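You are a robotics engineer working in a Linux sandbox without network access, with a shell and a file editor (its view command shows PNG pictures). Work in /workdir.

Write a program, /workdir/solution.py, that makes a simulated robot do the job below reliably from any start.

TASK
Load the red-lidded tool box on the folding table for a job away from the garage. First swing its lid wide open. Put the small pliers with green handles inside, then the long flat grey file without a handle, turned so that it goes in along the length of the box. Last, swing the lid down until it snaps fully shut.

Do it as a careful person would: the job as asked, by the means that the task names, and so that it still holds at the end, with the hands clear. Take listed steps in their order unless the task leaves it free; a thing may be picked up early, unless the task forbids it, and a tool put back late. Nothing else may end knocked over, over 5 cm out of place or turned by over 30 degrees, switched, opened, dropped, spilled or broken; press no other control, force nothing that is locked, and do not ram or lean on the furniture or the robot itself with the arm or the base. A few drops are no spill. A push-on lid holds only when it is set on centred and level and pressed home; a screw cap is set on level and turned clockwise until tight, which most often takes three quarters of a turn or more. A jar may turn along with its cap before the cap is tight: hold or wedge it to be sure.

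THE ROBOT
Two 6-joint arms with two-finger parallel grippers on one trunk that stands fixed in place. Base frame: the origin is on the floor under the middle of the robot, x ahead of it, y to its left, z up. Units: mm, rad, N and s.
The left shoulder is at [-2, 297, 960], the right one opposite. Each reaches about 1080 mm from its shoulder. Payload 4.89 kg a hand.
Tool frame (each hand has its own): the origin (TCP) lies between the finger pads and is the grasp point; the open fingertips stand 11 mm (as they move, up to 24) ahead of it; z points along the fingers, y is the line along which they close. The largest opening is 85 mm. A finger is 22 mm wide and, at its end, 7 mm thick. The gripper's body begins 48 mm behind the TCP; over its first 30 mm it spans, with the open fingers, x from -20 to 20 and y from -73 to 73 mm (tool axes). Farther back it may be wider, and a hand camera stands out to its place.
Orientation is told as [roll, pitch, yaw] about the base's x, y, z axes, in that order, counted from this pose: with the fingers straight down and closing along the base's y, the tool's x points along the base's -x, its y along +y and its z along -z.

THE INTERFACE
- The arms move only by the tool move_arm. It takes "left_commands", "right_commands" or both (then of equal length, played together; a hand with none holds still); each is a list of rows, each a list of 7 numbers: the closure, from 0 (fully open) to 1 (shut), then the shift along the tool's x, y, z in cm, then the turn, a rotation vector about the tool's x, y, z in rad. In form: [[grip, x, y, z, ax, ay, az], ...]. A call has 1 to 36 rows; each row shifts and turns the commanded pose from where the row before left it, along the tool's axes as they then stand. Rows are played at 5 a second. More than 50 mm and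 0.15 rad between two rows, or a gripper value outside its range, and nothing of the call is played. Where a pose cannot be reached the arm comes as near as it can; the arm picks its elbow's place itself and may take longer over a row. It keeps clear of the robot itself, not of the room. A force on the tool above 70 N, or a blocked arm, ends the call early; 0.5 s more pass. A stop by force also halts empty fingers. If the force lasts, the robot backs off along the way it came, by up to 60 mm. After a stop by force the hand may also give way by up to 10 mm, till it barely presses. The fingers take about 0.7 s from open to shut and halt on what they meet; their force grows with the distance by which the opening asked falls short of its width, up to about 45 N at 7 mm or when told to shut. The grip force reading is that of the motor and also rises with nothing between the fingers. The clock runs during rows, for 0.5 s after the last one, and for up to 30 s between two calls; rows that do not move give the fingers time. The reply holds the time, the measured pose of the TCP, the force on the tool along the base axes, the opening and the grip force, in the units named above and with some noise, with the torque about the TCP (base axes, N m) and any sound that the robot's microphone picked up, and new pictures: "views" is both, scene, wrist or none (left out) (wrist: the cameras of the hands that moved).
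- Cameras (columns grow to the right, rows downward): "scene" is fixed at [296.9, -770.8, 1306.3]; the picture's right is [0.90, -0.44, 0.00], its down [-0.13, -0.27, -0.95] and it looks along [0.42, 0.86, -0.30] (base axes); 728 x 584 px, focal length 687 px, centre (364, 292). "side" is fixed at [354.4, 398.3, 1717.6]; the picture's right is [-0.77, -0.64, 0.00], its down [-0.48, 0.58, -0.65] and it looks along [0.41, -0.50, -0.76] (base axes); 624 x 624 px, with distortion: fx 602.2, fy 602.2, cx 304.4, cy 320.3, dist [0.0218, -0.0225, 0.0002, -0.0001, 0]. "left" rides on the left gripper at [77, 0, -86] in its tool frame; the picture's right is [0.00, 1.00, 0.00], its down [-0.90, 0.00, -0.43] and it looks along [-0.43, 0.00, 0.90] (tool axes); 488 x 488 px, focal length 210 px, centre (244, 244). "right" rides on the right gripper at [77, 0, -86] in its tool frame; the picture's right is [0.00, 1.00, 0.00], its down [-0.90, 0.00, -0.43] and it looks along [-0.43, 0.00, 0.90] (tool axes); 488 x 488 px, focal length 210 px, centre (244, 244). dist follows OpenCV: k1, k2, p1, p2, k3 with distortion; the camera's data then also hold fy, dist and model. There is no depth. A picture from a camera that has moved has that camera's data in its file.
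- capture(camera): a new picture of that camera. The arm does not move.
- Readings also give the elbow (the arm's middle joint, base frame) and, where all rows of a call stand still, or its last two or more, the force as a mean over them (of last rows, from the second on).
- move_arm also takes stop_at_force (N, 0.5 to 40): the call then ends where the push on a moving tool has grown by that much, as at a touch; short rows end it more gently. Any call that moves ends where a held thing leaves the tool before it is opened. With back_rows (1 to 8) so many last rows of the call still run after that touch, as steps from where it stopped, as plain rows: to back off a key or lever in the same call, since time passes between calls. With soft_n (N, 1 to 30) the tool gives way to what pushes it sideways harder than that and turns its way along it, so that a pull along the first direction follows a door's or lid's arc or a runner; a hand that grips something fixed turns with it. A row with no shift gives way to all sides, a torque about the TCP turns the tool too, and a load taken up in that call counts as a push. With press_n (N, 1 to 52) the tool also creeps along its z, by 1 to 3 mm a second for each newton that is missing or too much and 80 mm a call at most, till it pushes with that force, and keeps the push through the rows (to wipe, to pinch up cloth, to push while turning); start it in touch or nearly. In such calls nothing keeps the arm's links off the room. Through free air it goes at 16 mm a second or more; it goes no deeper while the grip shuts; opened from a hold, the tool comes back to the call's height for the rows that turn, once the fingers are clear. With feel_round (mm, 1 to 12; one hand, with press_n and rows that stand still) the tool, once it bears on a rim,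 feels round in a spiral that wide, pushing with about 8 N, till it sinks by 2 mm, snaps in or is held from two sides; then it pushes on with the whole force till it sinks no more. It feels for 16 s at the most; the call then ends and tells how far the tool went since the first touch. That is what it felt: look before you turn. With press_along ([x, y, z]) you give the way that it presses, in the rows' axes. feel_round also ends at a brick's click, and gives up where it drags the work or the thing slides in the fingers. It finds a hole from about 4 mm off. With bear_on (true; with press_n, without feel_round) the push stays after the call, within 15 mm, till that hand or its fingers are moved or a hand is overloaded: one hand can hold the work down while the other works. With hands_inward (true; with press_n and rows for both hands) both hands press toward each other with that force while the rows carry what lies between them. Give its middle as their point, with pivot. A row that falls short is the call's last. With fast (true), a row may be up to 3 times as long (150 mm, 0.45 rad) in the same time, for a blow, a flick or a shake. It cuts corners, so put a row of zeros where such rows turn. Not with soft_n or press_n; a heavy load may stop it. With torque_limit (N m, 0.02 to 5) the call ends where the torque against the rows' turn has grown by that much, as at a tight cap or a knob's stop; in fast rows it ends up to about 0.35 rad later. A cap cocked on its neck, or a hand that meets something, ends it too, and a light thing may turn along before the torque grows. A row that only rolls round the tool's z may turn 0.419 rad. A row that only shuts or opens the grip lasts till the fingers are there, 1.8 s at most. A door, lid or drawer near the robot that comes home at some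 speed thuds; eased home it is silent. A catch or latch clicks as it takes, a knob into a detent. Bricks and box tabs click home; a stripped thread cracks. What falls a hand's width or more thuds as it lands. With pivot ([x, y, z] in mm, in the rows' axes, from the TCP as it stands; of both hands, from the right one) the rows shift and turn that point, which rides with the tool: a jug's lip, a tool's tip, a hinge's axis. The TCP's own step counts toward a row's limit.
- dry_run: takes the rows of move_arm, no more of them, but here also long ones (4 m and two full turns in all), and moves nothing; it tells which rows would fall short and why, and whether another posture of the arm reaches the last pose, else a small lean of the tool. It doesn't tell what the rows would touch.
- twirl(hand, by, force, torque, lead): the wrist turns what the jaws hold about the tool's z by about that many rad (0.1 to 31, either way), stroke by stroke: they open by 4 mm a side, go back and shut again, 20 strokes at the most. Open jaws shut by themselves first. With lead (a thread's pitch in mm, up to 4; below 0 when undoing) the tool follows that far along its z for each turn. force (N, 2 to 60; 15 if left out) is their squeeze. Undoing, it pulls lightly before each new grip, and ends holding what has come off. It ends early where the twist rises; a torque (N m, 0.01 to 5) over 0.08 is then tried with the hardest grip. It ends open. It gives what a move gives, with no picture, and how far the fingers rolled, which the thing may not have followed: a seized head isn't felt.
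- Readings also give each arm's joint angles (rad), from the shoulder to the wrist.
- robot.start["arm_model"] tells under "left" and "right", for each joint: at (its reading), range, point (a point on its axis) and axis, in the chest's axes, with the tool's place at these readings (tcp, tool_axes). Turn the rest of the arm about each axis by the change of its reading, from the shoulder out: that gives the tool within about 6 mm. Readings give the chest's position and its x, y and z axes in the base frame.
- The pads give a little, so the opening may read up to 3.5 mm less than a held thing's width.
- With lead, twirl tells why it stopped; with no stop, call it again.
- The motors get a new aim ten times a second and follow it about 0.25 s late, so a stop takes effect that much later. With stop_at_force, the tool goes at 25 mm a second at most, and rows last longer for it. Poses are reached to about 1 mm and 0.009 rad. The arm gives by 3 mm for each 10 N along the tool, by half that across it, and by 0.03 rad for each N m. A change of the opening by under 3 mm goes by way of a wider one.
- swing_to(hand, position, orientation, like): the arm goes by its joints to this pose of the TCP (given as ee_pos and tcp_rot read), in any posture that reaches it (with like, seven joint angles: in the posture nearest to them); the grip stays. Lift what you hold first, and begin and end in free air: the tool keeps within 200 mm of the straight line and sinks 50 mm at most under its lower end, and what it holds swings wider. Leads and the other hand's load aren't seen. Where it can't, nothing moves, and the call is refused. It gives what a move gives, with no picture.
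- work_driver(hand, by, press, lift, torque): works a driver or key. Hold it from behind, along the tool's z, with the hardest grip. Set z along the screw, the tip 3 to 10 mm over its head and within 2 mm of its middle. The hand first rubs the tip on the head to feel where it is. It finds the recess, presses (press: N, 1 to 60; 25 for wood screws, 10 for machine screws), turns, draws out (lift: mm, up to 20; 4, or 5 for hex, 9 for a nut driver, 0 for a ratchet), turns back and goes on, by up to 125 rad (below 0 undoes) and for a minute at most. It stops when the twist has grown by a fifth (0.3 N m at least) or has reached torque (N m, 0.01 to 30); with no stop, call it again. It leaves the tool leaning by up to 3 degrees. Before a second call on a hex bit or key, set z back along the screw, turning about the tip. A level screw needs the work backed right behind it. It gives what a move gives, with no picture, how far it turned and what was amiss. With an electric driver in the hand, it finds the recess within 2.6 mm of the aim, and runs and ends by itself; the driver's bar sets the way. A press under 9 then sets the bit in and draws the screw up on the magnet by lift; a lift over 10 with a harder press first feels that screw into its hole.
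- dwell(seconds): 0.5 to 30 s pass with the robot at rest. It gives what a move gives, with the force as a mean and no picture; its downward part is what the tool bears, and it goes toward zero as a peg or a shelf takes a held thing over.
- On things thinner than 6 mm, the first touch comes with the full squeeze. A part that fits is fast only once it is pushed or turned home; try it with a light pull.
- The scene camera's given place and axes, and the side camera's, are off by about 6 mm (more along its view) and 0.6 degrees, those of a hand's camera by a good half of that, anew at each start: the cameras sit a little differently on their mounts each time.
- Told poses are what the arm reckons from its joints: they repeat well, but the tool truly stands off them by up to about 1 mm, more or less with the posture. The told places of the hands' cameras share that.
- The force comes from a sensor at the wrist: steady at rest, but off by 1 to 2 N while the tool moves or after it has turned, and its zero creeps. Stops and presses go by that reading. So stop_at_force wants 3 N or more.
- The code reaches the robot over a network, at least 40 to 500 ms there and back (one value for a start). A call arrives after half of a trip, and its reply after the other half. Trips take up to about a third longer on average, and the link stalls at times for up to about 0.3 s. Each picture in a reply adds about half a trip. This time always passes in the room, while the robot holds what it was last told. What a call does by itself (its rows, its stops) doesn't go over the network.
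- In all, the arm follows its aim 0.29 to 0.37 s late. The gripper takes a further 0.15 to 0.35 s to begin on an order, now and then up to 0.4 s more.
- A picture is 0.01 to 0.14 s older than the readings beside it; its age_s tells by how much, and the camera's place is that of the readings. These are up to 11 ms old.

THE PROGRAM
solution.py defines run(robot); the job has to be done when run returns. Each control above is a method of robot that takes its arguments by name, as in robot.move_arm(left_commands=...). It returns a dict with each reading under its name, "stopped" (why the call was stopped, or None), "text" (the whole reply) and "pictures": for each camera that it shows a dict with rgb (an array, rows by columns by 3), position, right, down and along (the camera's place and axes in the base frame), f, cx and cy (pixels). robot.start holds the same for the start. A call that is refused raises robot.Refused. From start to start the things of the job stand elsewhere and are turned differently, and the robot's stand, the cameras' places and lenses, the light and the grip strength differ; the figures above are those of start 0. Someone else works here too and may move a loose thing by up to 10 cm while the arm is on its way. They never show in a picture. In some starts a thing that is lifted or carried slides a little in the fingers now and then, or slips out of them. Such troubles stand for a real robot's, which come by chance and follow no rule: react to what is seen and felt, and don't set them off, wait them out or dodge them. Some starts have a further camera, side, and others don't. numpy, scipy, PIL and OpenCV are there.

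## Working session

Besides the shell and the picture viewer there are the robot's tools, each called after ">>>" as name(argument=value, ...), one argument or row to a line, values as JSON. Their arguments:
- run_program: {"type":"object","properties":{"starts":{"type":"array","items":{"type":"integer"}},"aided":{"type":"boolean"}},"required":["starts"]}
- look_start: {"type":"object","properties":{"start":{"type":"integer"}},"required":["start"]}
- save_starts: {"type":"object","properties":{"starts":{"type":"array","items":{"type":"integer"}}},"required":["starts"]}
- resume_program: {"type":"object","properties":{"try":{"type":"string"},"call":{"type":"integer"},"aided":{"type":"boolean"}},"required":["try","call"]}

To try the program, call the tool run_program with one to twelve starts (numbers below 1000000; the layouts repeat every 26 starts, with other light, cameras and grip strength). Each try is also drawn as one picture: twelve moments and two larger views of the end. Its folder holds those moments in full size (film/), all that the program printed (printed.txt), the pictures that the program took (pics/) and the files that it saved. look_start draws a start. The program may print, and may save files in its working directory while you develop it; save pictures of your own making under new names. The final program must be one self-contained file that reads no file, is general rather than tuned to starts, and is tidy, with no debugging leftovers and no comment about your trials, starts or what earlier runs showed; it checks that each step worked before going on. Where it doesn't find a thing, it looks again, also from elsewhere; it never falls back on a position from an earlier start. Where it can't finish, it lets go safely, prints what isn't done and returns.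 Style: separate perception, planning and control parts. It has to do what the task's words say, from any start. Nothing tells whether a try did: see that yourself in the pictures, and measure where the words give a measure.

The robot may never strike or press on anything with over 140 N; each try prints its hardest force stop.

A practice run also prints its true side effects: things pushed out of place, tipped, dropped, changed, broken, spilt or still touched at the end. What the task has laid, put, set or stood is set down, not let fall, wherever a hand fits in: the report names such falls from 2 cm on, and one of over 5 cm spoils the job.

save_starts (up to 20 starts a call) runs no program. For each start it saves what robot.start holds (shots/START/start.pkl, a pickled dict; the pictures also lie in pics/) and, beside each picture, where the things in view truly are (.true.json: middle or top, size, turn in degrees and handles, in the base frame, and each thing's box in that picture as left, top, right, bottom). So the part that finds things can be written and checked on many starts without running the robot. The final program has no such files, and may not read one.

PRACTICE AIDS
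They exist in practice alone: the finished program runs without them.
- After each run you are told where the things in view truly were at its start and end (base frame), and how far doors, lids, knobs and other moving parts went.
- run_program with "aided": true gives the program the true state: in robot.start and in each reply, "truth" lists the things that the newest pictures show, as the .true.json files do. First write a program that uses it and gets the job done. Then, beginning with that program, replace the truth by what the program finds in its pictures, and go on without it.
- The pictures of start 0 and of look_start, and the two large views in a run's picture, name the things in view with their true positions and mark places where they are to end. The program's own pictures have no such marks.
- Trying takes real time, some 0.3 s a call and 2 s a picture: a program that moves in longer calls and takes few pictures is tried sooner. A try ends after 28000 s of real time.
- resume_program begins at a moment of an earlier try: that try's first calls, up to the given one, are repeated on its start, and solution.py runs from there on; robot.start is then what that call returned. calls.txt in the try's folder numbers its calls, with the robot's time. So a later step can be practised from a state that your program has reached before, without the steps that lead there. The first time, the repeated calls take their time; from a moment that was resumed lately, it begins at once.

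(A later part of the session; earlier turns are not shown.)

View /workdir/v/a.png

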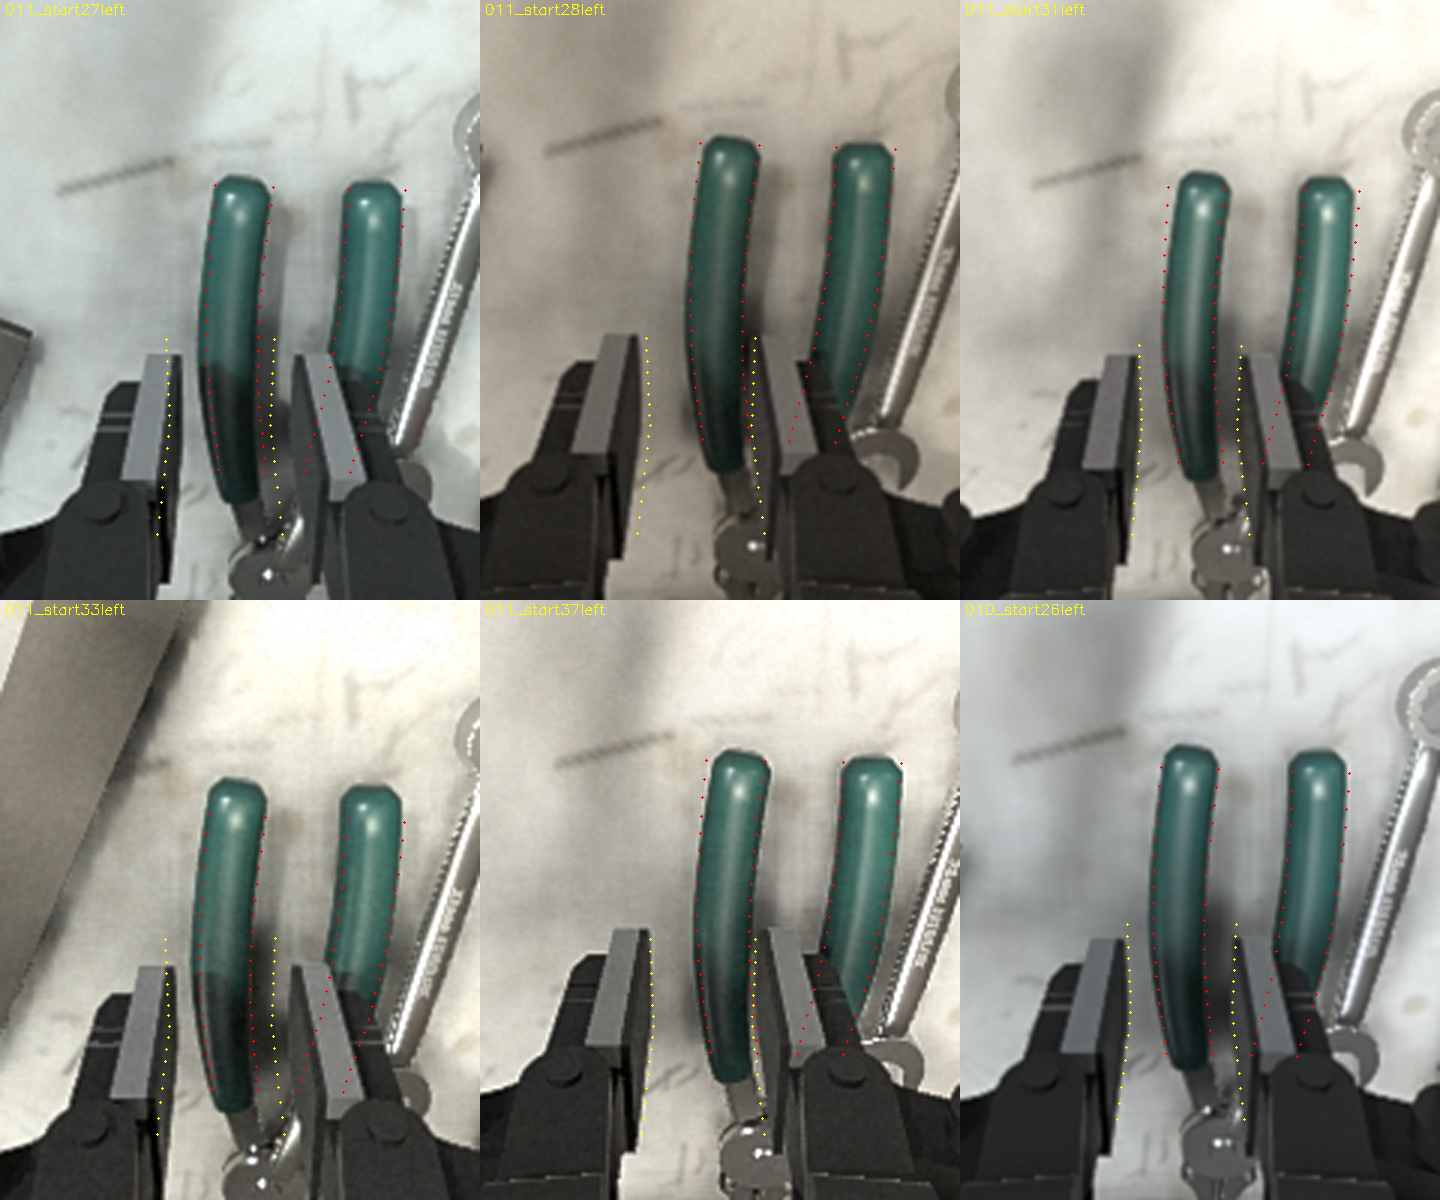

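```bash
cd /workdir && ls && cat build.sh && wc -l src/*.py && cat src/1_models.py
```

```text
build.sh
c1.py
c2.py
c3.py
c4.py
c5.py
c6.py
c7.py
c8.py
cal.pkl
cal2.pkl
e1.py
e2.py
e3.py
e4.py
e5.py
e6.py
lg.py
lib0.py
mont.py
pics
rp.py
runs
shots
sol.py
solution.py
spy.py
src
start0
summ.py
t1.py
t10.py
t11.py
t12.py
t2.py
t3.py
t4.py
t5.py
t6.py
t7.py
t8.py
t9.py
tl.py
v
#!/bin/bash
cd /workdir && cat src/[1-5]_*.py > sol.py && if [ "$1" = final ]; then cp sol.py solution.py; else cat sol.py spy.py > solution.py; fi
  289 src/1_models.py
  456 src/2_perception.py
  179 src/3_planning.py
  110 src/4_control.py
  286 src/5_job.py
 1320 total
"""Load the tool box: swing its lid open, put in the pliers and then the file, and shut it.

Units are mm, N and degrees. Points are in the robot's base frame unless said otherwise.
The file has five parts: models of the things, perception, planning, control and the job.
"""
import itertools
from dataclasses import dataclass, replace
from functools import cached_property, lru_cache

import cv2
import numpy as np
from scipy.optimize import least_squares
from scipy.spatial import cKDTree
from scipy.spatial.transform import Rotation


# ======================================================================================
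# Models: geometry, the hand, the box and the two tools
# ======================================================================================

UP = np.array([0.0, 0.0, 1.0])
FULL_OPENING = 85.0


def turn(rotation_vector):
    """The rotation matrix of a rotation vector in rad."""
    return cv2.Rodrigues(np.asarray(rotation_vector, float))[0]


def about(axis, degrees):
    """The rotation matrix of a turn about "x", "y" or "z"."""
    return turn(np.radians(degrees) * np.eye(3)["xyz".index(axis)])


def wrap(degrees):
    return (degrees + 180.0) % 360.0 - 180.0


def grid(xs, ys, zs):
    return np.array(list(itertools.product(xs, ys, zs)), float)


def between(low, high, step):
    return np.linspace(low, high, max(2, int(np.ceil(abs(high - low) / step)) + 1))


def tool_axes(heading=0.0, pitch=0.0, roll=0.0):
    """Fingers down, with the camera behind them; a pitch leans them toward the heading."""
    return about("z", heading) @ about("y", -pitch) @ about("x", roll) @ np.diag([-1.0, 1.0, -1.0])


@dataclass(frozen=True)
class Pose:
    position: np.ndarray
    axes: np.ndarray

    def to_base(self, points):
        return np.asarray(points, float) @ self.axes.T + self.position

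    def to_local(self, points):
        return (np.asarray(points, float) - self.position) @ self.axes

    def shifted(self, shift):
        return Pose(self.position + shift, self.axes)

    def backed(self, distance):
        """A hand's pose drawn back along its fingers."""
        return self.shifted(-distance * self.axes[:, 2])

    @property
    def heading(self):
        return float(np.degrees(np.arctan2(-self.axes[0, 1], self.axes[1, 1])))


def tip_reach(opening):
    """How far the fingertips stand ahead of the TCP: they swing forward as they close."""
    sine = 0.656 - (FULL_OPENING - opening) / 114.3
    return 11.0 + 53.8 * (np.sqrt(1.0 - sine ** 2) - 0.755)


@lru_cache(maxsize=None)
def hand_shell(opening):
    """Points on the outside of a hand and its camera, in the tool's frame."""
    tip, half = tip_reach(opening), opening / 2.0
    knuckle = 68.0 + 0.2 * max(opening - 55.0, 0.0)
    # Each section is z, least x, greatest x and half the width in y.
    gripper = [(tip, -11, 11, half + 8), (tip - 36, -11, 11, half + 17), (tip - 50, -20, 20, half + 32),
               (-68, -20, 20, knuckle), (-88, -20, 20, knuckle), (-96, -38, 38, 42), (-240, -40, 40, 42)]
    camera = [(-79, 66, 99, 14), (-116, 38, 99, 14)]
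    socket = [(-79, -56, -35, 14), (-121, -56, -35, 14)]
    points = []
    for part in (gripper, camera, socket):
        for first, second in zip(part, part[1:]):
            for share in between(0.0, 1.0, 8.0 / abs(second[0] - first[0])):
                z, low, high, side = (1.0 - share) * np.array(first) + share * np.array(second)
                points += [grid((low, high), between(-side, side, 16), [z]),
                           grid(between(low, high, 16), (-side, side), [z])]
    return np.concatenate(points)


def rounded_outline(half_x, half_y, radius, z):
    """Points round a rectangle with round corners."""
    x, y = half_x - radius, half_y - radius
    arc = np.radians(np.linspace(0.0, 90.0, 5))
    quarter = np.concatenate([grid([half_x], between(0, y, 30), [z]), grid(between(0, x, 30), [half_y], [z]),
                              np.stack([x + radius * np.cos(arc), y + radius * np.sin(arc), np.full(5, z)], 1)])
    return np.concatenate([quarter * (sx, sy, 1) for sx in (-1, 1) for sy in (-1, 1)])


def block_distance(points, half_sizes):
    """The signed distance of points from a block about the origin."""
    excess = np.abs(points) - half_sizes
    return np.linalg.norm(np.maximum(excess, 0.0), axis=-1) + np.minimum(excess.max(-1), 0.0)


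@dataclass(frozen=True)
class Box:
    """The tool box. Its frame lies on the table under its middle, x to the hinge, y along it."""
    x: float
    y: float
    table: float
    yaw: float
    lid: float

    HALF = np.array([104.0, 200.0])
    RIM = 124.0
    FLOOR = 5.0
    WALL = 3.0
    TAPER = 8.0
    LATCH_PLATES = 8.0
    HINGE = np.array([105.5, 0.0, 125.0])
    LID_STOP = 105.0
    LID_BALANCE = 85.0  # Past this angle the lid leans back on its stop by itself.
    # In the lid's frame, which lies on the hinge and has the box's axes when the lid is shut:
    LID_MIDDLE = np.array([-106.8, 0.0, 28.0])
    LID_HALF = np.array([103.5, 198.9, 28.0])
    LID_SECTIONS = ((-0.3, 0.0), (41.0, 1.0), (46.8, 2.1), (51.9, 5.5), (55.3, 10.5), (56.4, 16.2))
    LID_CORNER = 15.4
    TAB = np.array([-215.0, 0.0, 5.3])
    TAB_WIDTH = 70.0

    @cached_property
    def frame(self):
        return Pose(np.array([self.x, self.y, self.table]), about("z", self.yaw))

    @cached_property
    def lid_frame(self):
        return Pose(self.frame.to_base(self.HINGE), self.frame.axes @ about("y", self.lid))

    @property
    def numbers(self):
        return np.array([self.x, self.y, self.table, self.yaw, self.lid])

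    @staticmethod
    @lru_cache(maxsize=None)
    def lid_shell():
        """Points on the outside of the lid, in its frame."""
        sections = [rounded_outline(*(Box.LID_HALF[:2] - inset), max(Box.LID_CORNER - inset, 1.0), height)
                    for height, inset in Box.LID_SECTIONS]
        return np.concatenate(sections) + Box.LID_MIDDLE * (1, 0, 0)

    def distance_from(self, other):
        """How far the corners lie from those of another box, at most."""
        corners = grid((-1, 1), (-1, 1), [0]) * (*self.HALF, 0.0)
        return np.linalg.norm(self.frame.to_base(corners) - other.frame.to_base(corners), axis=1).max()

    def holds(self, point):
        """Whether a point lies over the box's floor."""
        return bool(block_distance(self.frame.to_local(point)[:2], self.HALF) < 0.0)

    def outward(self, point):
        """The level direction that leads straight away from the nearest wall."""
        local = self.frame.to_local(point)[:2]
        excess = np.abs(local) - self.HALF
        way = np.sign(local) * np.maximum(excess - min(excess.max() - 1.0, 0.0), 0.0)
        return self.frame.axes[:, :2] @ way / np.linalg.norm(way)

    def clearance(self, points, inside):
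        """The least distance of points from the walls and the lid; below zero past a wall."""
        local = self.frame.to_local(points)
        height = local[..., 2]
        taper = self.TAPER * np.clip(1.0 - height / self.RIM, 0.0, 1.0)
        outward = block_distance(local[..., :2], self.HALF - taper[..., None])
        if inside:
            beside = -outward - self.WALL
        else:
            plates = (local[..., 0] < 0.0) & (np.abs(np.abs(local[..., 1]) - 122.0) < 45.0)
            beside = outward - self.LATCH_PLATES * plates
        walls = np.where(height > self.RIM, np.hypot(np.maximum(beside, 0.0), height - self.RIM), beside)
        lid = block_distance(self.lid_frame.to_local(points) - self.LID_MIDDLE, self.LID_HALF)
        return float(min(walls.min(), lid.min()))


@dataclass(frozen=True)
class Hold:
    """A place where the fingers can close across a tool, and the way that it runs there."""
    point: np.ndarray
    direction: float
    cost: float


@dataclass(frozen=True)
class Tool:
    """A tool that lies flat on a level surface, with its frame on that surface.

    Each kind has a WIDTH where it is held, the OPENING of the fingers that come down round it,
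    that of fingers that STRADDLE its top to drag it, and the hand's LEANS as pitch and roll.
    """
    x: float
    y: float
    level: float
    yaw: float

    @cached_property
    def frame(self):
        return Pose(np.array([self.x, self.y, self.level]), about("z", self.yaw))

    @property
    def middle(self):
        return self.body.mean(0)

    @property
    def half_length(self):
        return np.ptp(self.frame.to_local(self.body)[:, 0]) / 2.0

    def shifted(self, shift):
        return replace(self, x=self.x + shift[0], y=self.y + shift[1])


@dataclass(frozen=True)
class Pliers(Tool):
    """Their frame lies under the joint, with x toward the ends of the handles."""
    spread: float = 0.0

    NAME = "pliers"
    THICKNESS = 12.0
    WIDTH = 12.3
    OPENING = 22.0
    STRADDLE = 30.0
    LEANS = ((0, 0), (0, 8), (0, -8), (15, 0), (-15, 0), (28, 0))
    MAX_SPREAD = 28.0
    SLEEVE = np.array([(28, 11.0), (36, 11.8), (44, 13.0), (56, 14.4), (68, 15.0), (80, 15.0), (92, 14.6), (106, 13.7)])

    @classmethod
    def on_handles(cls, along, across, spread):
        """Plan positions on both handles, as [..., handle, point, xy], for one or many spreads."""
        along = np.asarray(along, float)
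        aside = np.interp(along, *cls.SLEEVE.T) + across
        angle = np.radians(np.asarray(spread, float) / 2.0)[..., None]
        one = np.stack([along * np.cos(angle) - aside * np.sin(angle),
                        along * np.sin(angle) + aside * np.cos(angle)], -1)
        return np.stack([one, one * (1, -1)], -3)

    @cached_property
    def body(self):
        along, across = grid(between(26, 109, 6), (-6, 0, 6), [0]).T[:2]
        plan = np.concatenate([self.on_handles(along, across, self.spread).reshape(-1, 2),
                               grid(between(-28, 26, 6), (-10, 0, 10), [0])[:, :2]])
        return self.frame.to_base(np.c_[plan, np.full(len(plan), self.THICKNESS / 2.0)])

    def holds(self):
        for along, cost in ((66.0, 0.0), (55.0, 0.6), (80.0, 1.0)):
            for start, middle, end in self.on_handles([along - 10, along, along + 10], 0.0, self.spread):
                slant = np.degrees(np.arctan2(*(end - start)[::-1]))
                yield Hold(self.frame.to_base([*middle, 0.0]), self.yaw + slant, cost)


@dataclass(frozen=True)
class File(Tool):
    """Its frame lies under the middle of the blade. Room for the tang is left at both ends."""
    NAME = "file"
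    THICKNESS = 4.0
    WIDTH = 24.4
    OPENING = 38.0
    STRADDLE = 50.0
    LEANS = ((0, 0),)
    BLADE = 200.0
    TANG = 52.0

    @cached_property
    def body(self):
        end, side, z = self.BLADE / 2.0, self.WIDTH / 2.0, [self.THICKNESS / 2.0]
        tang = grid(between(end, end + self.TANG, 6), (-4, 4), z)
        return self.frame.to_base(np.concatenate([grid(between(-end, end, 6), (-side, -4, 4, side), z),
                                                  tang, tang * (-1, 1, 1)]))

    def holds(self):
        for along in (0.0, -14.0, 14.0, -28.0, 28.0):
            yield Hold(self.frame.to_base([along, 0.0, 0.0]), self.yaw, abs(along) / 14.0)
```

```bash
cd /workdir && cat src/2_perception.py
```

```text
# ======================================================================================
# Perception
# ======================================================================================

def sample(image, pixels):
    """Values of an image at pixels given as [..., (column, row)]; zero outside it."""
    flat = np.clip(pixels, -1e4, 1e4).astype(np.float32).reshape(-1, 2)
    padded = np.zeros((-(-len(flat) // 1024) * 1024, 2), np.float32)
    padded[:len(flat)] = flat
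    values = cv2.remap(image, padded.reshape(-1, 1024, 2), None, cv2.INTER_LINEAR)
    return values.ravel()[:len(flat)].reshape(pixels.shape[:-1])


def blur(image, sigma):
    return cv2.GaussianBlur(image, (0, 0), sigma)


class Mount:
    """How a camera truly sits: its shift and turn from the told pose, in its own axes."""
    SPREAD = np.array([2.5, 2.5, 5.0, 0.004, 0.004, 0.004])

    def __init__(self):
        self.error = np.zeros(6)
        self.brightest = None
        self.calibrated = False

    def calibrate(self, view):
        """Fit the mount to the open finger pads, which stay dark while the background changes."""
        self.brightest = view.grey if self.brightest is None else np.maximum(self.brightest, view.grey)
        half, tip = view.opening / 2.0, tip_reach(view.opening)
        edges = [((10, half + 1.5, tip - 2.5), (10, half + 5.0, tip - 2.5), (0, 0, 1), 6),
                 ((5, half, tip), (-5, half, tip), (0, -1, 0), 8),
                 ((-11, half, tip - 7), (-11, half, tip - 30), (0, -1, 0), 12)]
        points, normals = [], []
        for mirror, (start, end, outward, count) in itertools.product(((1, -1, 1), (1, 1, 1)), edges):
            line = view.tool.to_base(np.linspace(start, end, count) * mirror)
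            run = view.project(line[-1]) - view.project(line[0])
            normal = np.array([run[1], -run[0]]) / np.linalg.norm(run)
            away = view.project(line[0] + view.tool.axes @ np.multiply(outward, mirror)) - view.project(line[0])
            points.append(line)
            normals.append(np.tile(normal * np.sign(normal @ away), (count, 1)))
        points, normals = np.concatenate(points), np.concatenate(normals)
        traces = [Trace(-self.brightest, lambda error: view.project(points, error), normals, 1.0)]
        error = np.zeros(6)
        for reach in (16, 8, 4, 2, 2):
            error, agreement = pull_to_edges(error, np.zeros(6), self.SPREAD, traces, reach)
        if agreement > 0.9:
            self.error, self.calibrated = error, True


class View:
    """A picture with its camera. That of a hand also has the hand's pose and opening."""

    def __init__(self, picture, mount=None, tool=None, opening=None):
        self.picture, self.tool, self.opening = picture, tool, opening
        self.mount = mount or Mount()
        axes = np.stack([picture[key] for key in ("right", "down", "along")], 1)
        self.told = Pose(np.asarray(picture["position"], float), Rotation.from_matrix(axes).as_matrix())
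        self.focal = np.array([picture["f"], picture.get("fy", picture["f"])], float)
        self.centre = np.array([picture["cx"], picture["cy"]], float) - 0.5
        self.shape = picture["rgb"].shape[:2]

    def pose(self, error=None):
        error = self.mount.error if error is None else error
        return Pose(self.told.to_base(error[:3]), self.told.axes @ turn(error[3:]))

    def depth(self, points):
        return self.pose().to_local(points)[..., 2]

    def project(self, points, error=None):
        local = self.pose(error).to_local(points)
        flat = local[..., :2] / np.maximum(local[..., 2:], 1e-3)
        if self.picture.get("dist") is not None:
            k1, k2, _, _, k3 = self.picture["dist"]
            square = np.minimum((flat ** 2).sum(-1, keepdims=True), 1.0)
            flat = flat * (1.0 + square * (k1 + square * (k2 + square * k3)))
        return flat * self.focal + self.centre

    def rays(self, pixels):
        flat = (np.asarray(pixels, float) - self.centre) / self.focal
        return np.concatenate([flat, np.ones_like(flat[..., :1])], -1) @ self.pose().axes.T

    def on_level(self, pixels, z):
        """Where the rays through pixels meet a level plane; far away where they do not."""
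        origin, rays = self.pose().position, self.rays(pixels)
        return origin + rays * (z - origin[2]) / np.minimum(rays[..., 2:], -1e-3)

    @cached_property
    def colours(self):
        """The red, green and blue planes, with the colour cast taken out."""
        rgb = self.picture["rgb"][..., :3].astype(np.float32)
        high, low = rgb.max(2), rgb.min(2)
        plain = rgb[(high > 50) & (high < 250) & (high - low < 0.35 * high)]
        if len(plain) > 500:
            cast = np.median(plain / plain.mean(1, keepdims=True), 0)
            rgb = np.minimum(rgb / cast, 255.0 / cast.max())
        return cv2.split(rgb)

    @cached_property
    def grey(self):
        return self.picture["rgb"][..., :3].astype(np.float32).mean(2)

    @cached_property
    def shade(self):
        """Brightness on a scale where a contrast is the same in light and in shadow."""
        return np.log(self.grey + 12.0)

    @cached_property
    def warmth(self):
        red, _, blue = self.colours
        return np.log(red + 12.0) - np.log(blue + 12.0)

    @cached_property
    def redness(self):
        red, green, blue = self.colours
        return red - green - np.abs(green - blue)

    @cached_property
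    def is_red(self):
        return np.clip((blur(self.redness, 1.0) / blur(self.colours[0] + 20.0, 1.0) - 0.10) / 0.12, 0.0, 1.0)

    @cached_property
    def is_teal(self):
        red, green, blue = (blur(plane, 0.7) for plane in self.colours)
        tealness = np.minimum(green, blue + 6.0) - red - np.maximum(blue - green, 0.0)
        return np.clip((tealness / (green + 20.0) - 0.05) / 0.10, 0.0, 1.0)

    @cached_property
    def is_busy(self):
        """High at edges and on the speckled floor, low on the bare table."""
        smooth = blur(self.shade, 0.7)
        slope = np.hypot(cv2.Sobel(smooth, -1, 1, 0), cv2.Sobel(smooth, -1, 0, 1)) / 8.0
        return np.clip((slope - 0.02) / 0.05, 0.0, 1.0)

    @cached_property
    def uncovered(self):
        """One where the camera's own hand is not in the way."""
        rows, columns = np.indices(self.shape)
        free = (np.minimum(rows, columns) > 1) & (rows < self.shape[0] - 2) & (columns < self.shape[1] - 2)
        if self.tool is not None:
            half, tip = self.opening / 2.0, tip_reach(self.opening)
            margin = 3.0 if self.mount.calibrated else 9.0
            for side in (-1, 1):
                outer, inner, palm = self.project(self.tool.to_base(
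                    [(10, side * (half + 8), tip - 2), (-11, side * half, tip), (16, 0, -48)]))
                skyline = outer[1] - margin + 0.42 * np.maximum(side * (columns - outer[0]), 0.0)
                free &= (rows < skyline) | (side * (columns - inner[0]) < -margin)
                free &= rows < palm[1] - margin
        return free.astype(np.float32)

    def cover(self, points):
        """One where the convex hull of points lies in the picture."""
        mask = np.zeros(self.shape, np.float32)
        ahead = points[self.depth(points) > 5.0]
        if len(ahead) > 2:
            cv2.fillConvexPoly(mask, cv2.convexHull(np.round(self.project(ahead)).astype(np.int32)), 1.0)
        return mask

    def surface(self, box, inside):
        """One where the picture shows the box's floor (inside) or the level round the box."""
        def ring(grow, height):
            return box.frame.to_base(rounded_outline(*(box.HALF + grow), 12.0, height))

        if inside:
            shown = self.cover(ring(-box.WALL, box.RIM)) * self.cover(ring(-box.TAPER - box.WALL, box.FLOOR))
        else:
            shown = 1.0 - self.cover(np.concatenate([ring(2.0, box.RIM), ring(-box.TAPER, 0.0)]))
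        return self.uncovered * shown * (1.0 - self.cover(box.lid_frame.to_base(box.lid_shell())))


# ---- fitting ---------------------------------------------------------------------------

@dataclass
class Trace:
    """Points on a model's outline in an image whose values fall along their normals."""
    image: np.ndarray
    locate: object
    normals: np.ndarray
    noise: float


def steepest_fall(image, pixels, normals, reach):
    """How far along its normal from each pixel the image falls fastest, and by how much."""
    steps = np.arange(-reach - 1.0, reach + 1.01, 0.25)
    profile = sample(image, pixels[:, None] + steps[:, None] * normals[:, None])
    fall, steps = profile[:, :-8] - profile[:, 8:], steps[4:-4]
    strength = fall.max(1)
    weight = np.maximum(fall - 0.6 * strength[:, None], 0.0) * (np.abs(steps - steps[fall.argmax(1), None]) < 2.0)
    return (weight * steps).sum(1) / (weight.sum(1) + 1e-9), strength


def pull_to_edges(numbers, prior, spread, traces, reach):
    """Fit a model's numbers to the edges within reach. Also gives the share of points that agree."""
    targets = []
    for trace in traces:
        pixels = trace.locate(numbers)
        offset, strength = steepest_fall(trace.image, pixels, trace.normals, reach)
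        targets.append(((pixels * trace.normals).sum(1) + offset, strength > 12.0))

    def misses(trial):
        return [((trace.locate(trial) * trace.normals).sum(1) - target)[found]
                for trace, (target, found) in zip(traces, targets)]

    def residuals(trial):
        scale = reach / 4.0
        tempered = [np.sign(miss) * scale * np.sqrt(np.log1p((miss / scale) ** 2)) / trace.noise
                    for trace, miss in zip(traces, misses(trial))]
        return np.concatenate(tempered + [(trial - prior) / spread])

    numbers = least_squares(residuals, numbers, x_scale=spread, max_nfev=20).x
    agreeing = sum((np.abs(miss) < trace.noise).sum() for trace, miss in zip(traces, misses(numbers)))
    return numbers, agreeing / max(sum(len(trace.normals) for trace in traces), 1)


def climb(score, start, spread, rounds=8, count=150):
    """The numbers near start with the best score, by a cross-entropy search, and that score."""
    random = np.random.default_rng(0)
    best, spread = np.asarray(start, float), np.asarray(spread, float)
    for _ in range(rounds):
        trials = np.vstack([best, best + spread * random.standard_normal((count, len(best)))])
        elite = trials[np.argsort(-score(trials))[:count // 10]]
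        best, spread = elite.mean(0), 0.3 * spread + 0.7 * elite.std(0)
    return best, float(score(best[None])[0])


def blobs(mask, least_area, most):
    """The pixels of the largest patches of a mask."""
    _, labels, stats, _ = cv2.connectedComponentsWithStats(mask.astype(np.uint8))
    areas = stats[1:, cv2.CC_STAT_AREA]
    return [np.argwhere(labels == index + 1)[:, ::-1] for index in np.argsort(-areas)[:most]
            if areas[index] >= least_area]


# ---- the box ---------------------------------------------------------------------------

def lid_overlap(views, trials):
    """For each set of box numbers, how well the lid covers red and is ringed by other colours."""
    inner = grid(np.linspace(-88, 88, 5), np.linspace(-184, 184, 9), [0.0]) + Box.LID_MIDDLE
    ring = np.concatenate([rounded_outline(*(Box.LID_HALF[:2] + gap), 20.0, 0.0)[::3] for gap in (22, 48)])
    model = np.concatenate([inner, ring + Box.LID_MIDDLE])
    weights = np.r_[np.full(len(inner), 0.5 / len(inner)), np.full(len(ring), -0.5 / len(ring))]
    points = np.array([Box(*numbers).lid_frame.to_base(model) for numbers in trials])
    return sum(sample((2.0 * view.is_red - 1.0) * view.uncovered, view.project(points)) @ weights for view in views)


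def lid_trace(view, box):
    """The lid's silhouette in a view, less its fittings, its glaring top and what the hand covers."""
    shell = Box.lid_shell()
    eye = box.lid_frame.to_local(view.pose().position)
    from_below = view.pose().position[2] < box.table + box.RIM
    if from_below:  # The body hides all of a shut lid that lies under the line of sight to its seam.
        front = Box.LID_MIDDLE[0] - Box.LID_HALF[0]
        shell = shell[shell[:, 0] < front + Box.LID_CORNER]
        shell[:, 2] = np.maximum(shell[:, 2], shell[0, 2] + (shell[:, 0] - front) * eye[2] / (eye[0] - front))
    shell = shell[view.depth(box.lid_frame.to_base(shell)) > 20.0]
    if len(shell) < 3:
        return None
    pixels = view.project(box.lid_frame.to_base(shell))
    hull = cv2.convexHull(pixels.astype(np.float32), returnPoints=False)[:, 0]
    points, normals = [], []
    for first, second in zip(hull, np.roll(hull, -1)):
        run = pixels[second] - pixels[first]
        count = int(min(np.linalg.norm(run) / 5.0 + 0.6, 100))
        points += [shell[first] + (shell[second] - shell[first]) * (k + 0.5) / count for k in range(count)]
        normals += [np.array([run[1], -run[0]]) / np.linalg.norm(run)] * count
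    if not points:
        return None
    points, normals = np.array(points), np.array(normals)
    aside = np.abs(points[:, 1])
    fittings = (points[:, 0] < -200.0) & (points[:, 2] < 30.0) & ((aside < 42.0) | (np.abs(aside - 112.0) < 32.0))
    glare = from_below & (points[:, 2] > 35.0)
    keep = ~fittings & ~glare & (sample(view.uncovered, view.project(box.lid_frame.to_base(points))) > 0.99)
    if not keep.any():
        return None
    return Trace(view.redness, lambda numbers: view.project(Box(*numbers).lid_frame.to_base(points[keep])),
                 normals[keep], 2.0 if view.mount.calibrated else 8.0)


def fit_box(views, guess, spread):
    """The box whose lid best fits the red outline, and the share of the outline that agrees."""
    numbers, agreement = guess.numbers, 0.0
    for reach in (20, 12, 6, 3, 2):
        traces = [trace for trace in (lid_trace(view, Box(*numbers)) for view in views) if trace]
        if sum(len(trace.normals) for trace in traces) < 30:
            return guess, 0.0
        numbers, agreement = pull_to_edges(numbers, guess.numbers, np.asarray(spread, float), traces, reach)
    return Box(*numbers), agreement


def find_box(views):
    """Search the views for the shut box, facing the robot and within its reach."""
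    seeds = []
    for view in views:
        for patch in blobs(view.is_red * view.uncovered > 0.5, 400, 3):
            spots = view.pose().position + view.rays(patch.mean(0)) * np.arange(200.0, 2200.0, 25.0)[:, None]
            seeds += [(x, y, z - Box.HINGE[2] - Box.LID_MIDDLE[2], yaw, 0.0)
                      for x, y, z in spots if 350 < x < 1200 and abs(y) < 800 and 550 < z < 1200
                      for yaw in range(-60, 61, 20)]
    if not seeds:
        return None
    seed = seeds[int(np.argmax(lid_overlap(views, seeds)))]
    numbers, overlap = climb(lambda trials: lid_overlap(views, trials), seed, (35, 35, 25, 10, 0))
    return fit_box(views, Box(*numbers), (25, 25, 25, 8, 0.01))[0] if overlap > 0.5 else None


def find_box_again(views, last):
    """Search the table round the box's last place, with the lid shut, open or in between."""
    def score(trials):
        return lid_overlap(views, trials)

    found = [climb(score, replace(last, lid=lid).numbers, (50, 50, 0, 10, 8)) for lid in (0.0, 50.0, Box.LID_STOP)]
    return Box(*max(found, key=lambda result: result[1])[0])


def measure_box(view, last):
    """The box and its lid's angle as a view shows them, on the same table as before; or None."""
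    box, agreement = fit_box([view], last, (20, 20, 0.01, 5, 10))
    if agreement < 0.65:
        box, agreement = fit_box([view], find_box_again([view], last), (20, 20, 0.01, 5, 10))
    if box.lid > Box.LID_BALANCE:
        box, agreement = fit_box([view], replace(box, lid=Box.LID_STOP), (20, 20, 0.01, 5, 0.001))
        box = replace(box, lid=Box.LID_STOP)
    return box if agreement > 0.55 else None


# ---- the tools -------------------------------------------------------------------------

def find_pliers(view, box, inside, near, radius):
    """The pliers within radius of a point, by their two green sleeves, and how sure that is."""
    level = box.table + (box.FLOOR if inside else 0.0)
    height = level + Pliers.THICKNESS / 2.0 + 1.0
    surface = view.surface(box, inside)
    on_sleeve = grid(between(29, 105, 6), (-3.5, 0.0, 3.5), [0])
    beside = np.concatenate([grid(between(29, 105, 6), (-8.5, 8.5), [0]), grid((15, 20, 114, 119), (-2, 2), [0])])
    along, across = np.concatenate([on_sleeve, beside]).T[:2]
    weights = np.r_[np.full(len(on_sleeve), 0.25 / len(on_sleeve)), np.full(len(beside), -0.25 / len(beside))]
    field = (2.0 * view.is_teal - 1.0) * surface

    def read(image, trials):
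        plan = Pliers.on_handles(along, across, np.clip(trials[:, 3], -2.0, Pliers.MAX_SPREAD + 2.0))
        spots = (plan[..., 0] + 1j * plan[..., 1] - 66.0) * np.exp(1j * np.radians(trials[:, 2, None, None]))
        spots += trials[:, 0, None, None] + 1j * trials[:, 1, None, None]
        return sample(image, view.project(np.stack([spots.real, spots.imag, np.full(spots.shape, height)], -1)))

    def score(trials):
        return (read(field, trials) @ weights).sum(1)

    found = []
    for patch in blobs(view.is_teal * surface > 0.5, 15, 6):
        spots = view.on_level(patch, height)[:, :2]
        middle = spots.mean(0)
        if np.linalg.norm(middle - near[:2]) > radius:
            continue
        axis = np.linalg.eigh(np.cov(spots.T))[1][:, 1]
        for way in (axis, -axis):
            yaw, normal = np.degrees(np.arctan2(way[1], way[0])), np.array([-way[1], way[0]])
            seeds = np.array([(*(middle - side * normal * (14.0 + 0.58 * spread) - slide * way),
                               yaw - side * (2.0 + spread / 2.0), spread)
                              for side in (-1, 0, 1) for spread in range(0, 29, 4) for slide in (-25, -12, 0, 12, 25)])
            found.append(climb(score, seeds[int(np.argmax(score(seeds)))], (3, 3, 4, 3), rounds=12))
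    if not found:
        return None, 0.0
    numbers, match = max(found, key=lambda result: result[1])
    shown = float(read(surface, numbers[None]).mean())
    joint = numbers[:2] - 66.0 * about("z", numbers[2])[:2, 0]
    pliers = Pliers(*joint, level, wrap(numbers[2]), float(np.clip(numbers[3], 0.0, Pliers.MAX_SPREAD)))
    return pliers, match / max(shown, 0.4)


def scan_for_blade(view, surface, level, centre, radius, step, yaws, signs):
    """The best match of a flat strip of the blade's size, darker (+1) or lighter (-1) than its ground."""
    count = int((radius + 0.6 * File.BLADE) / step)
    offsets = step * np.arange(-count, count + 1)
    xs, ys = np.meshgrid(centre[0] + offsets, centre[1] + offsets)
    pixels = view.project(np.stack([xs, ys, np.full(xs.shape, level + File.THICKNESS)], -1))
    # Seen against the table the blade is warmer in colour, even where it mirrors as much light.
    sheet = np.dstack([sample(image, pixels) for image in (view.shade, view.shade - 3.0 * view.warmth, surface)])
    too_far = np.hypot(*np.meshgrid(offsets, offsets)) > radius
    inner, outer = round((File.WIDTH / 2.0 - 2.2) / step), round((File.WIDTH / 2.0 + 1.8) / step)

    def lengthwise(image, length):
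        """The mean along the rows over that length."""
        return cv2.blur(image, (2 * round(length / 2.0 / step) + 1, 1), borderType=cv2.BORDER_CONSTANT)

    best = (-1.0, None)
    for yaw in yaws:
        warp = cv2.getRotationMatrix2D((count, count), float(yaw), 1.0)
        shade, tone, shown = cv2.split(lengthwise(cv2.warpAffine(sheet, warp, xs.shape), 10.0))
        shown = ((np.roll(shown, outer, 0) > 0.99) & (np.roll(shown, -outer, 0) > 0.99)).astype(np.float32)
        steps = [np.roll(tone, side * outer, 0) - np.roll(tone, side * inner, 0) for side in (-1, 1)]
        contrast = np.maximum(np.max([np.minimum(sign * steps[0], sign * steps[1]) for sign in signs], 0), 0.0)
        unevenness = cv2.morphologyEx(shade, cv2.MORPH_GRADIENT, np.ones((2 * round(6.0 / step) + 1, 1)))
        evidence = shown * contrast / (contrast + 0.04) * np.clip((0.3 - unevenness) / 0.15, 0.0, 1.0)
        on_blade = lengthwise(evidence, File.BLADE)
        past_ends = 1.3 * lengthwise(evidence, 1.3 * File.BLADE) - on_blade
        match = (on_blade - past_ends) / np.maximum(lengthwise(shown, File.BLADE), 0.7)
        match[too_far] = -1.0
        _, top, _, spot = cv2.minMaxLoc(match)
        if top > best[0]:
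            shift = about("z", yaw)[:2, :2] @ ((np.array(spot) - count) * step)
            best = (top, File(*(centre[:2] + shift), level, float(yaw)))
    return best[::-1]


def slide_to_ends(view, surface, file):
    """The file moved along itself to where the two square ends of its blade show best."""
    length = int(File.BLADE)
    lines = grid(np.arange(-length, length + 1), (-17.0, -9.0, 9.0, 17.0), [File.THICKNESS]).reshape(-1, 4, 3)
    pixels, window = view.project(file.frame.to_base(lines)), np.ones((5, 1))
    change = cv2.morphologyEx(sample(view.shade, pixels), cv2.MORPH_GRADIENT, window)
    change *= cv2.erode(sample(surface, pixels), window) > 0.99
    # An end crosses both lines on the blade; the edge of a shadow also crosses those beside it.
    ends = np.maximum(change[:, 1:3].min(1) - change[:, ::3].mean(1), 0.0)
    ends = cv2.dilate(ends / (ends + 0.1), window)[:, 0]
    slides = np.arange(length + 1) - length // 2
    score = np.convolve(ends[:-length] + ends[length:], np.full(9, 1 / 9), "same") - 0.002 * np.abs(slides)
    return file.shifted(slides[np.argmax(score)] * file.frame.axes[:, 0])


def find_file(view, box, inside, near, radius):
    """The file within radius of a point, by the long edges of its blade, and how sure that is."""
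    level = box.table + (box.FLOOR if inside else 0.0)
    surface, signs = view.surface(box, inside), (1, -1) if inside else (1,)
    rough, _ = scan_for_blade(view, surface, level, near, radius, 2.0, np.arange(0.0, 180.0, 1.5), signs)
    yaws = rough.yaw + np.arange(-1.5, 1.51, 0.3)
    file, sureness = scan_for_blade(view, surface, level, rough.frame.position, 14.0, 0.5, yaws, signs)
    return slide_to_ends(view, surface, file), sureness


SURE, LIKELY = 0.6, 0.45
FINDERS = {Pliers: find_pliers, File: find_file}


def find_tool(kind, view, box, inside, near, radius, least):
    """The tool of that kind in the box or on the table, if the view shows it surely enough."""
    tool, sureness = FINDERS[kind](view, box, inside, near, radius)
    return tool if sureness > least else None


class Clutter:
    """What a view tells of the table: 0 where it is bare, 1 on other things and off its edge."""
    UNSEEN = 0.25

    def __init__(self, view, box, tool):
        self.view, self.level = view, tool.level
        surface = view.surface(box, box.holds(tool.middle))
        self.image = view.is_busy * surface + self.UNSEEN * (1.0 - surface)
        self.own = cKDTree(tool.body[:, :2])

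    def at(self, points):
        """The mean over points, those on the tool itself counting as bare."""
        pixels = self.view.project(np.c_[points[:, :2], np.full(len(points), self.level + 2.0)])
        values = sample(self.image - self.UNSEEN, pixels) + self.UNSEEN
        return float(np.mean(values * (self.own.query(points[:, :2])[0] > 5.0)))
```

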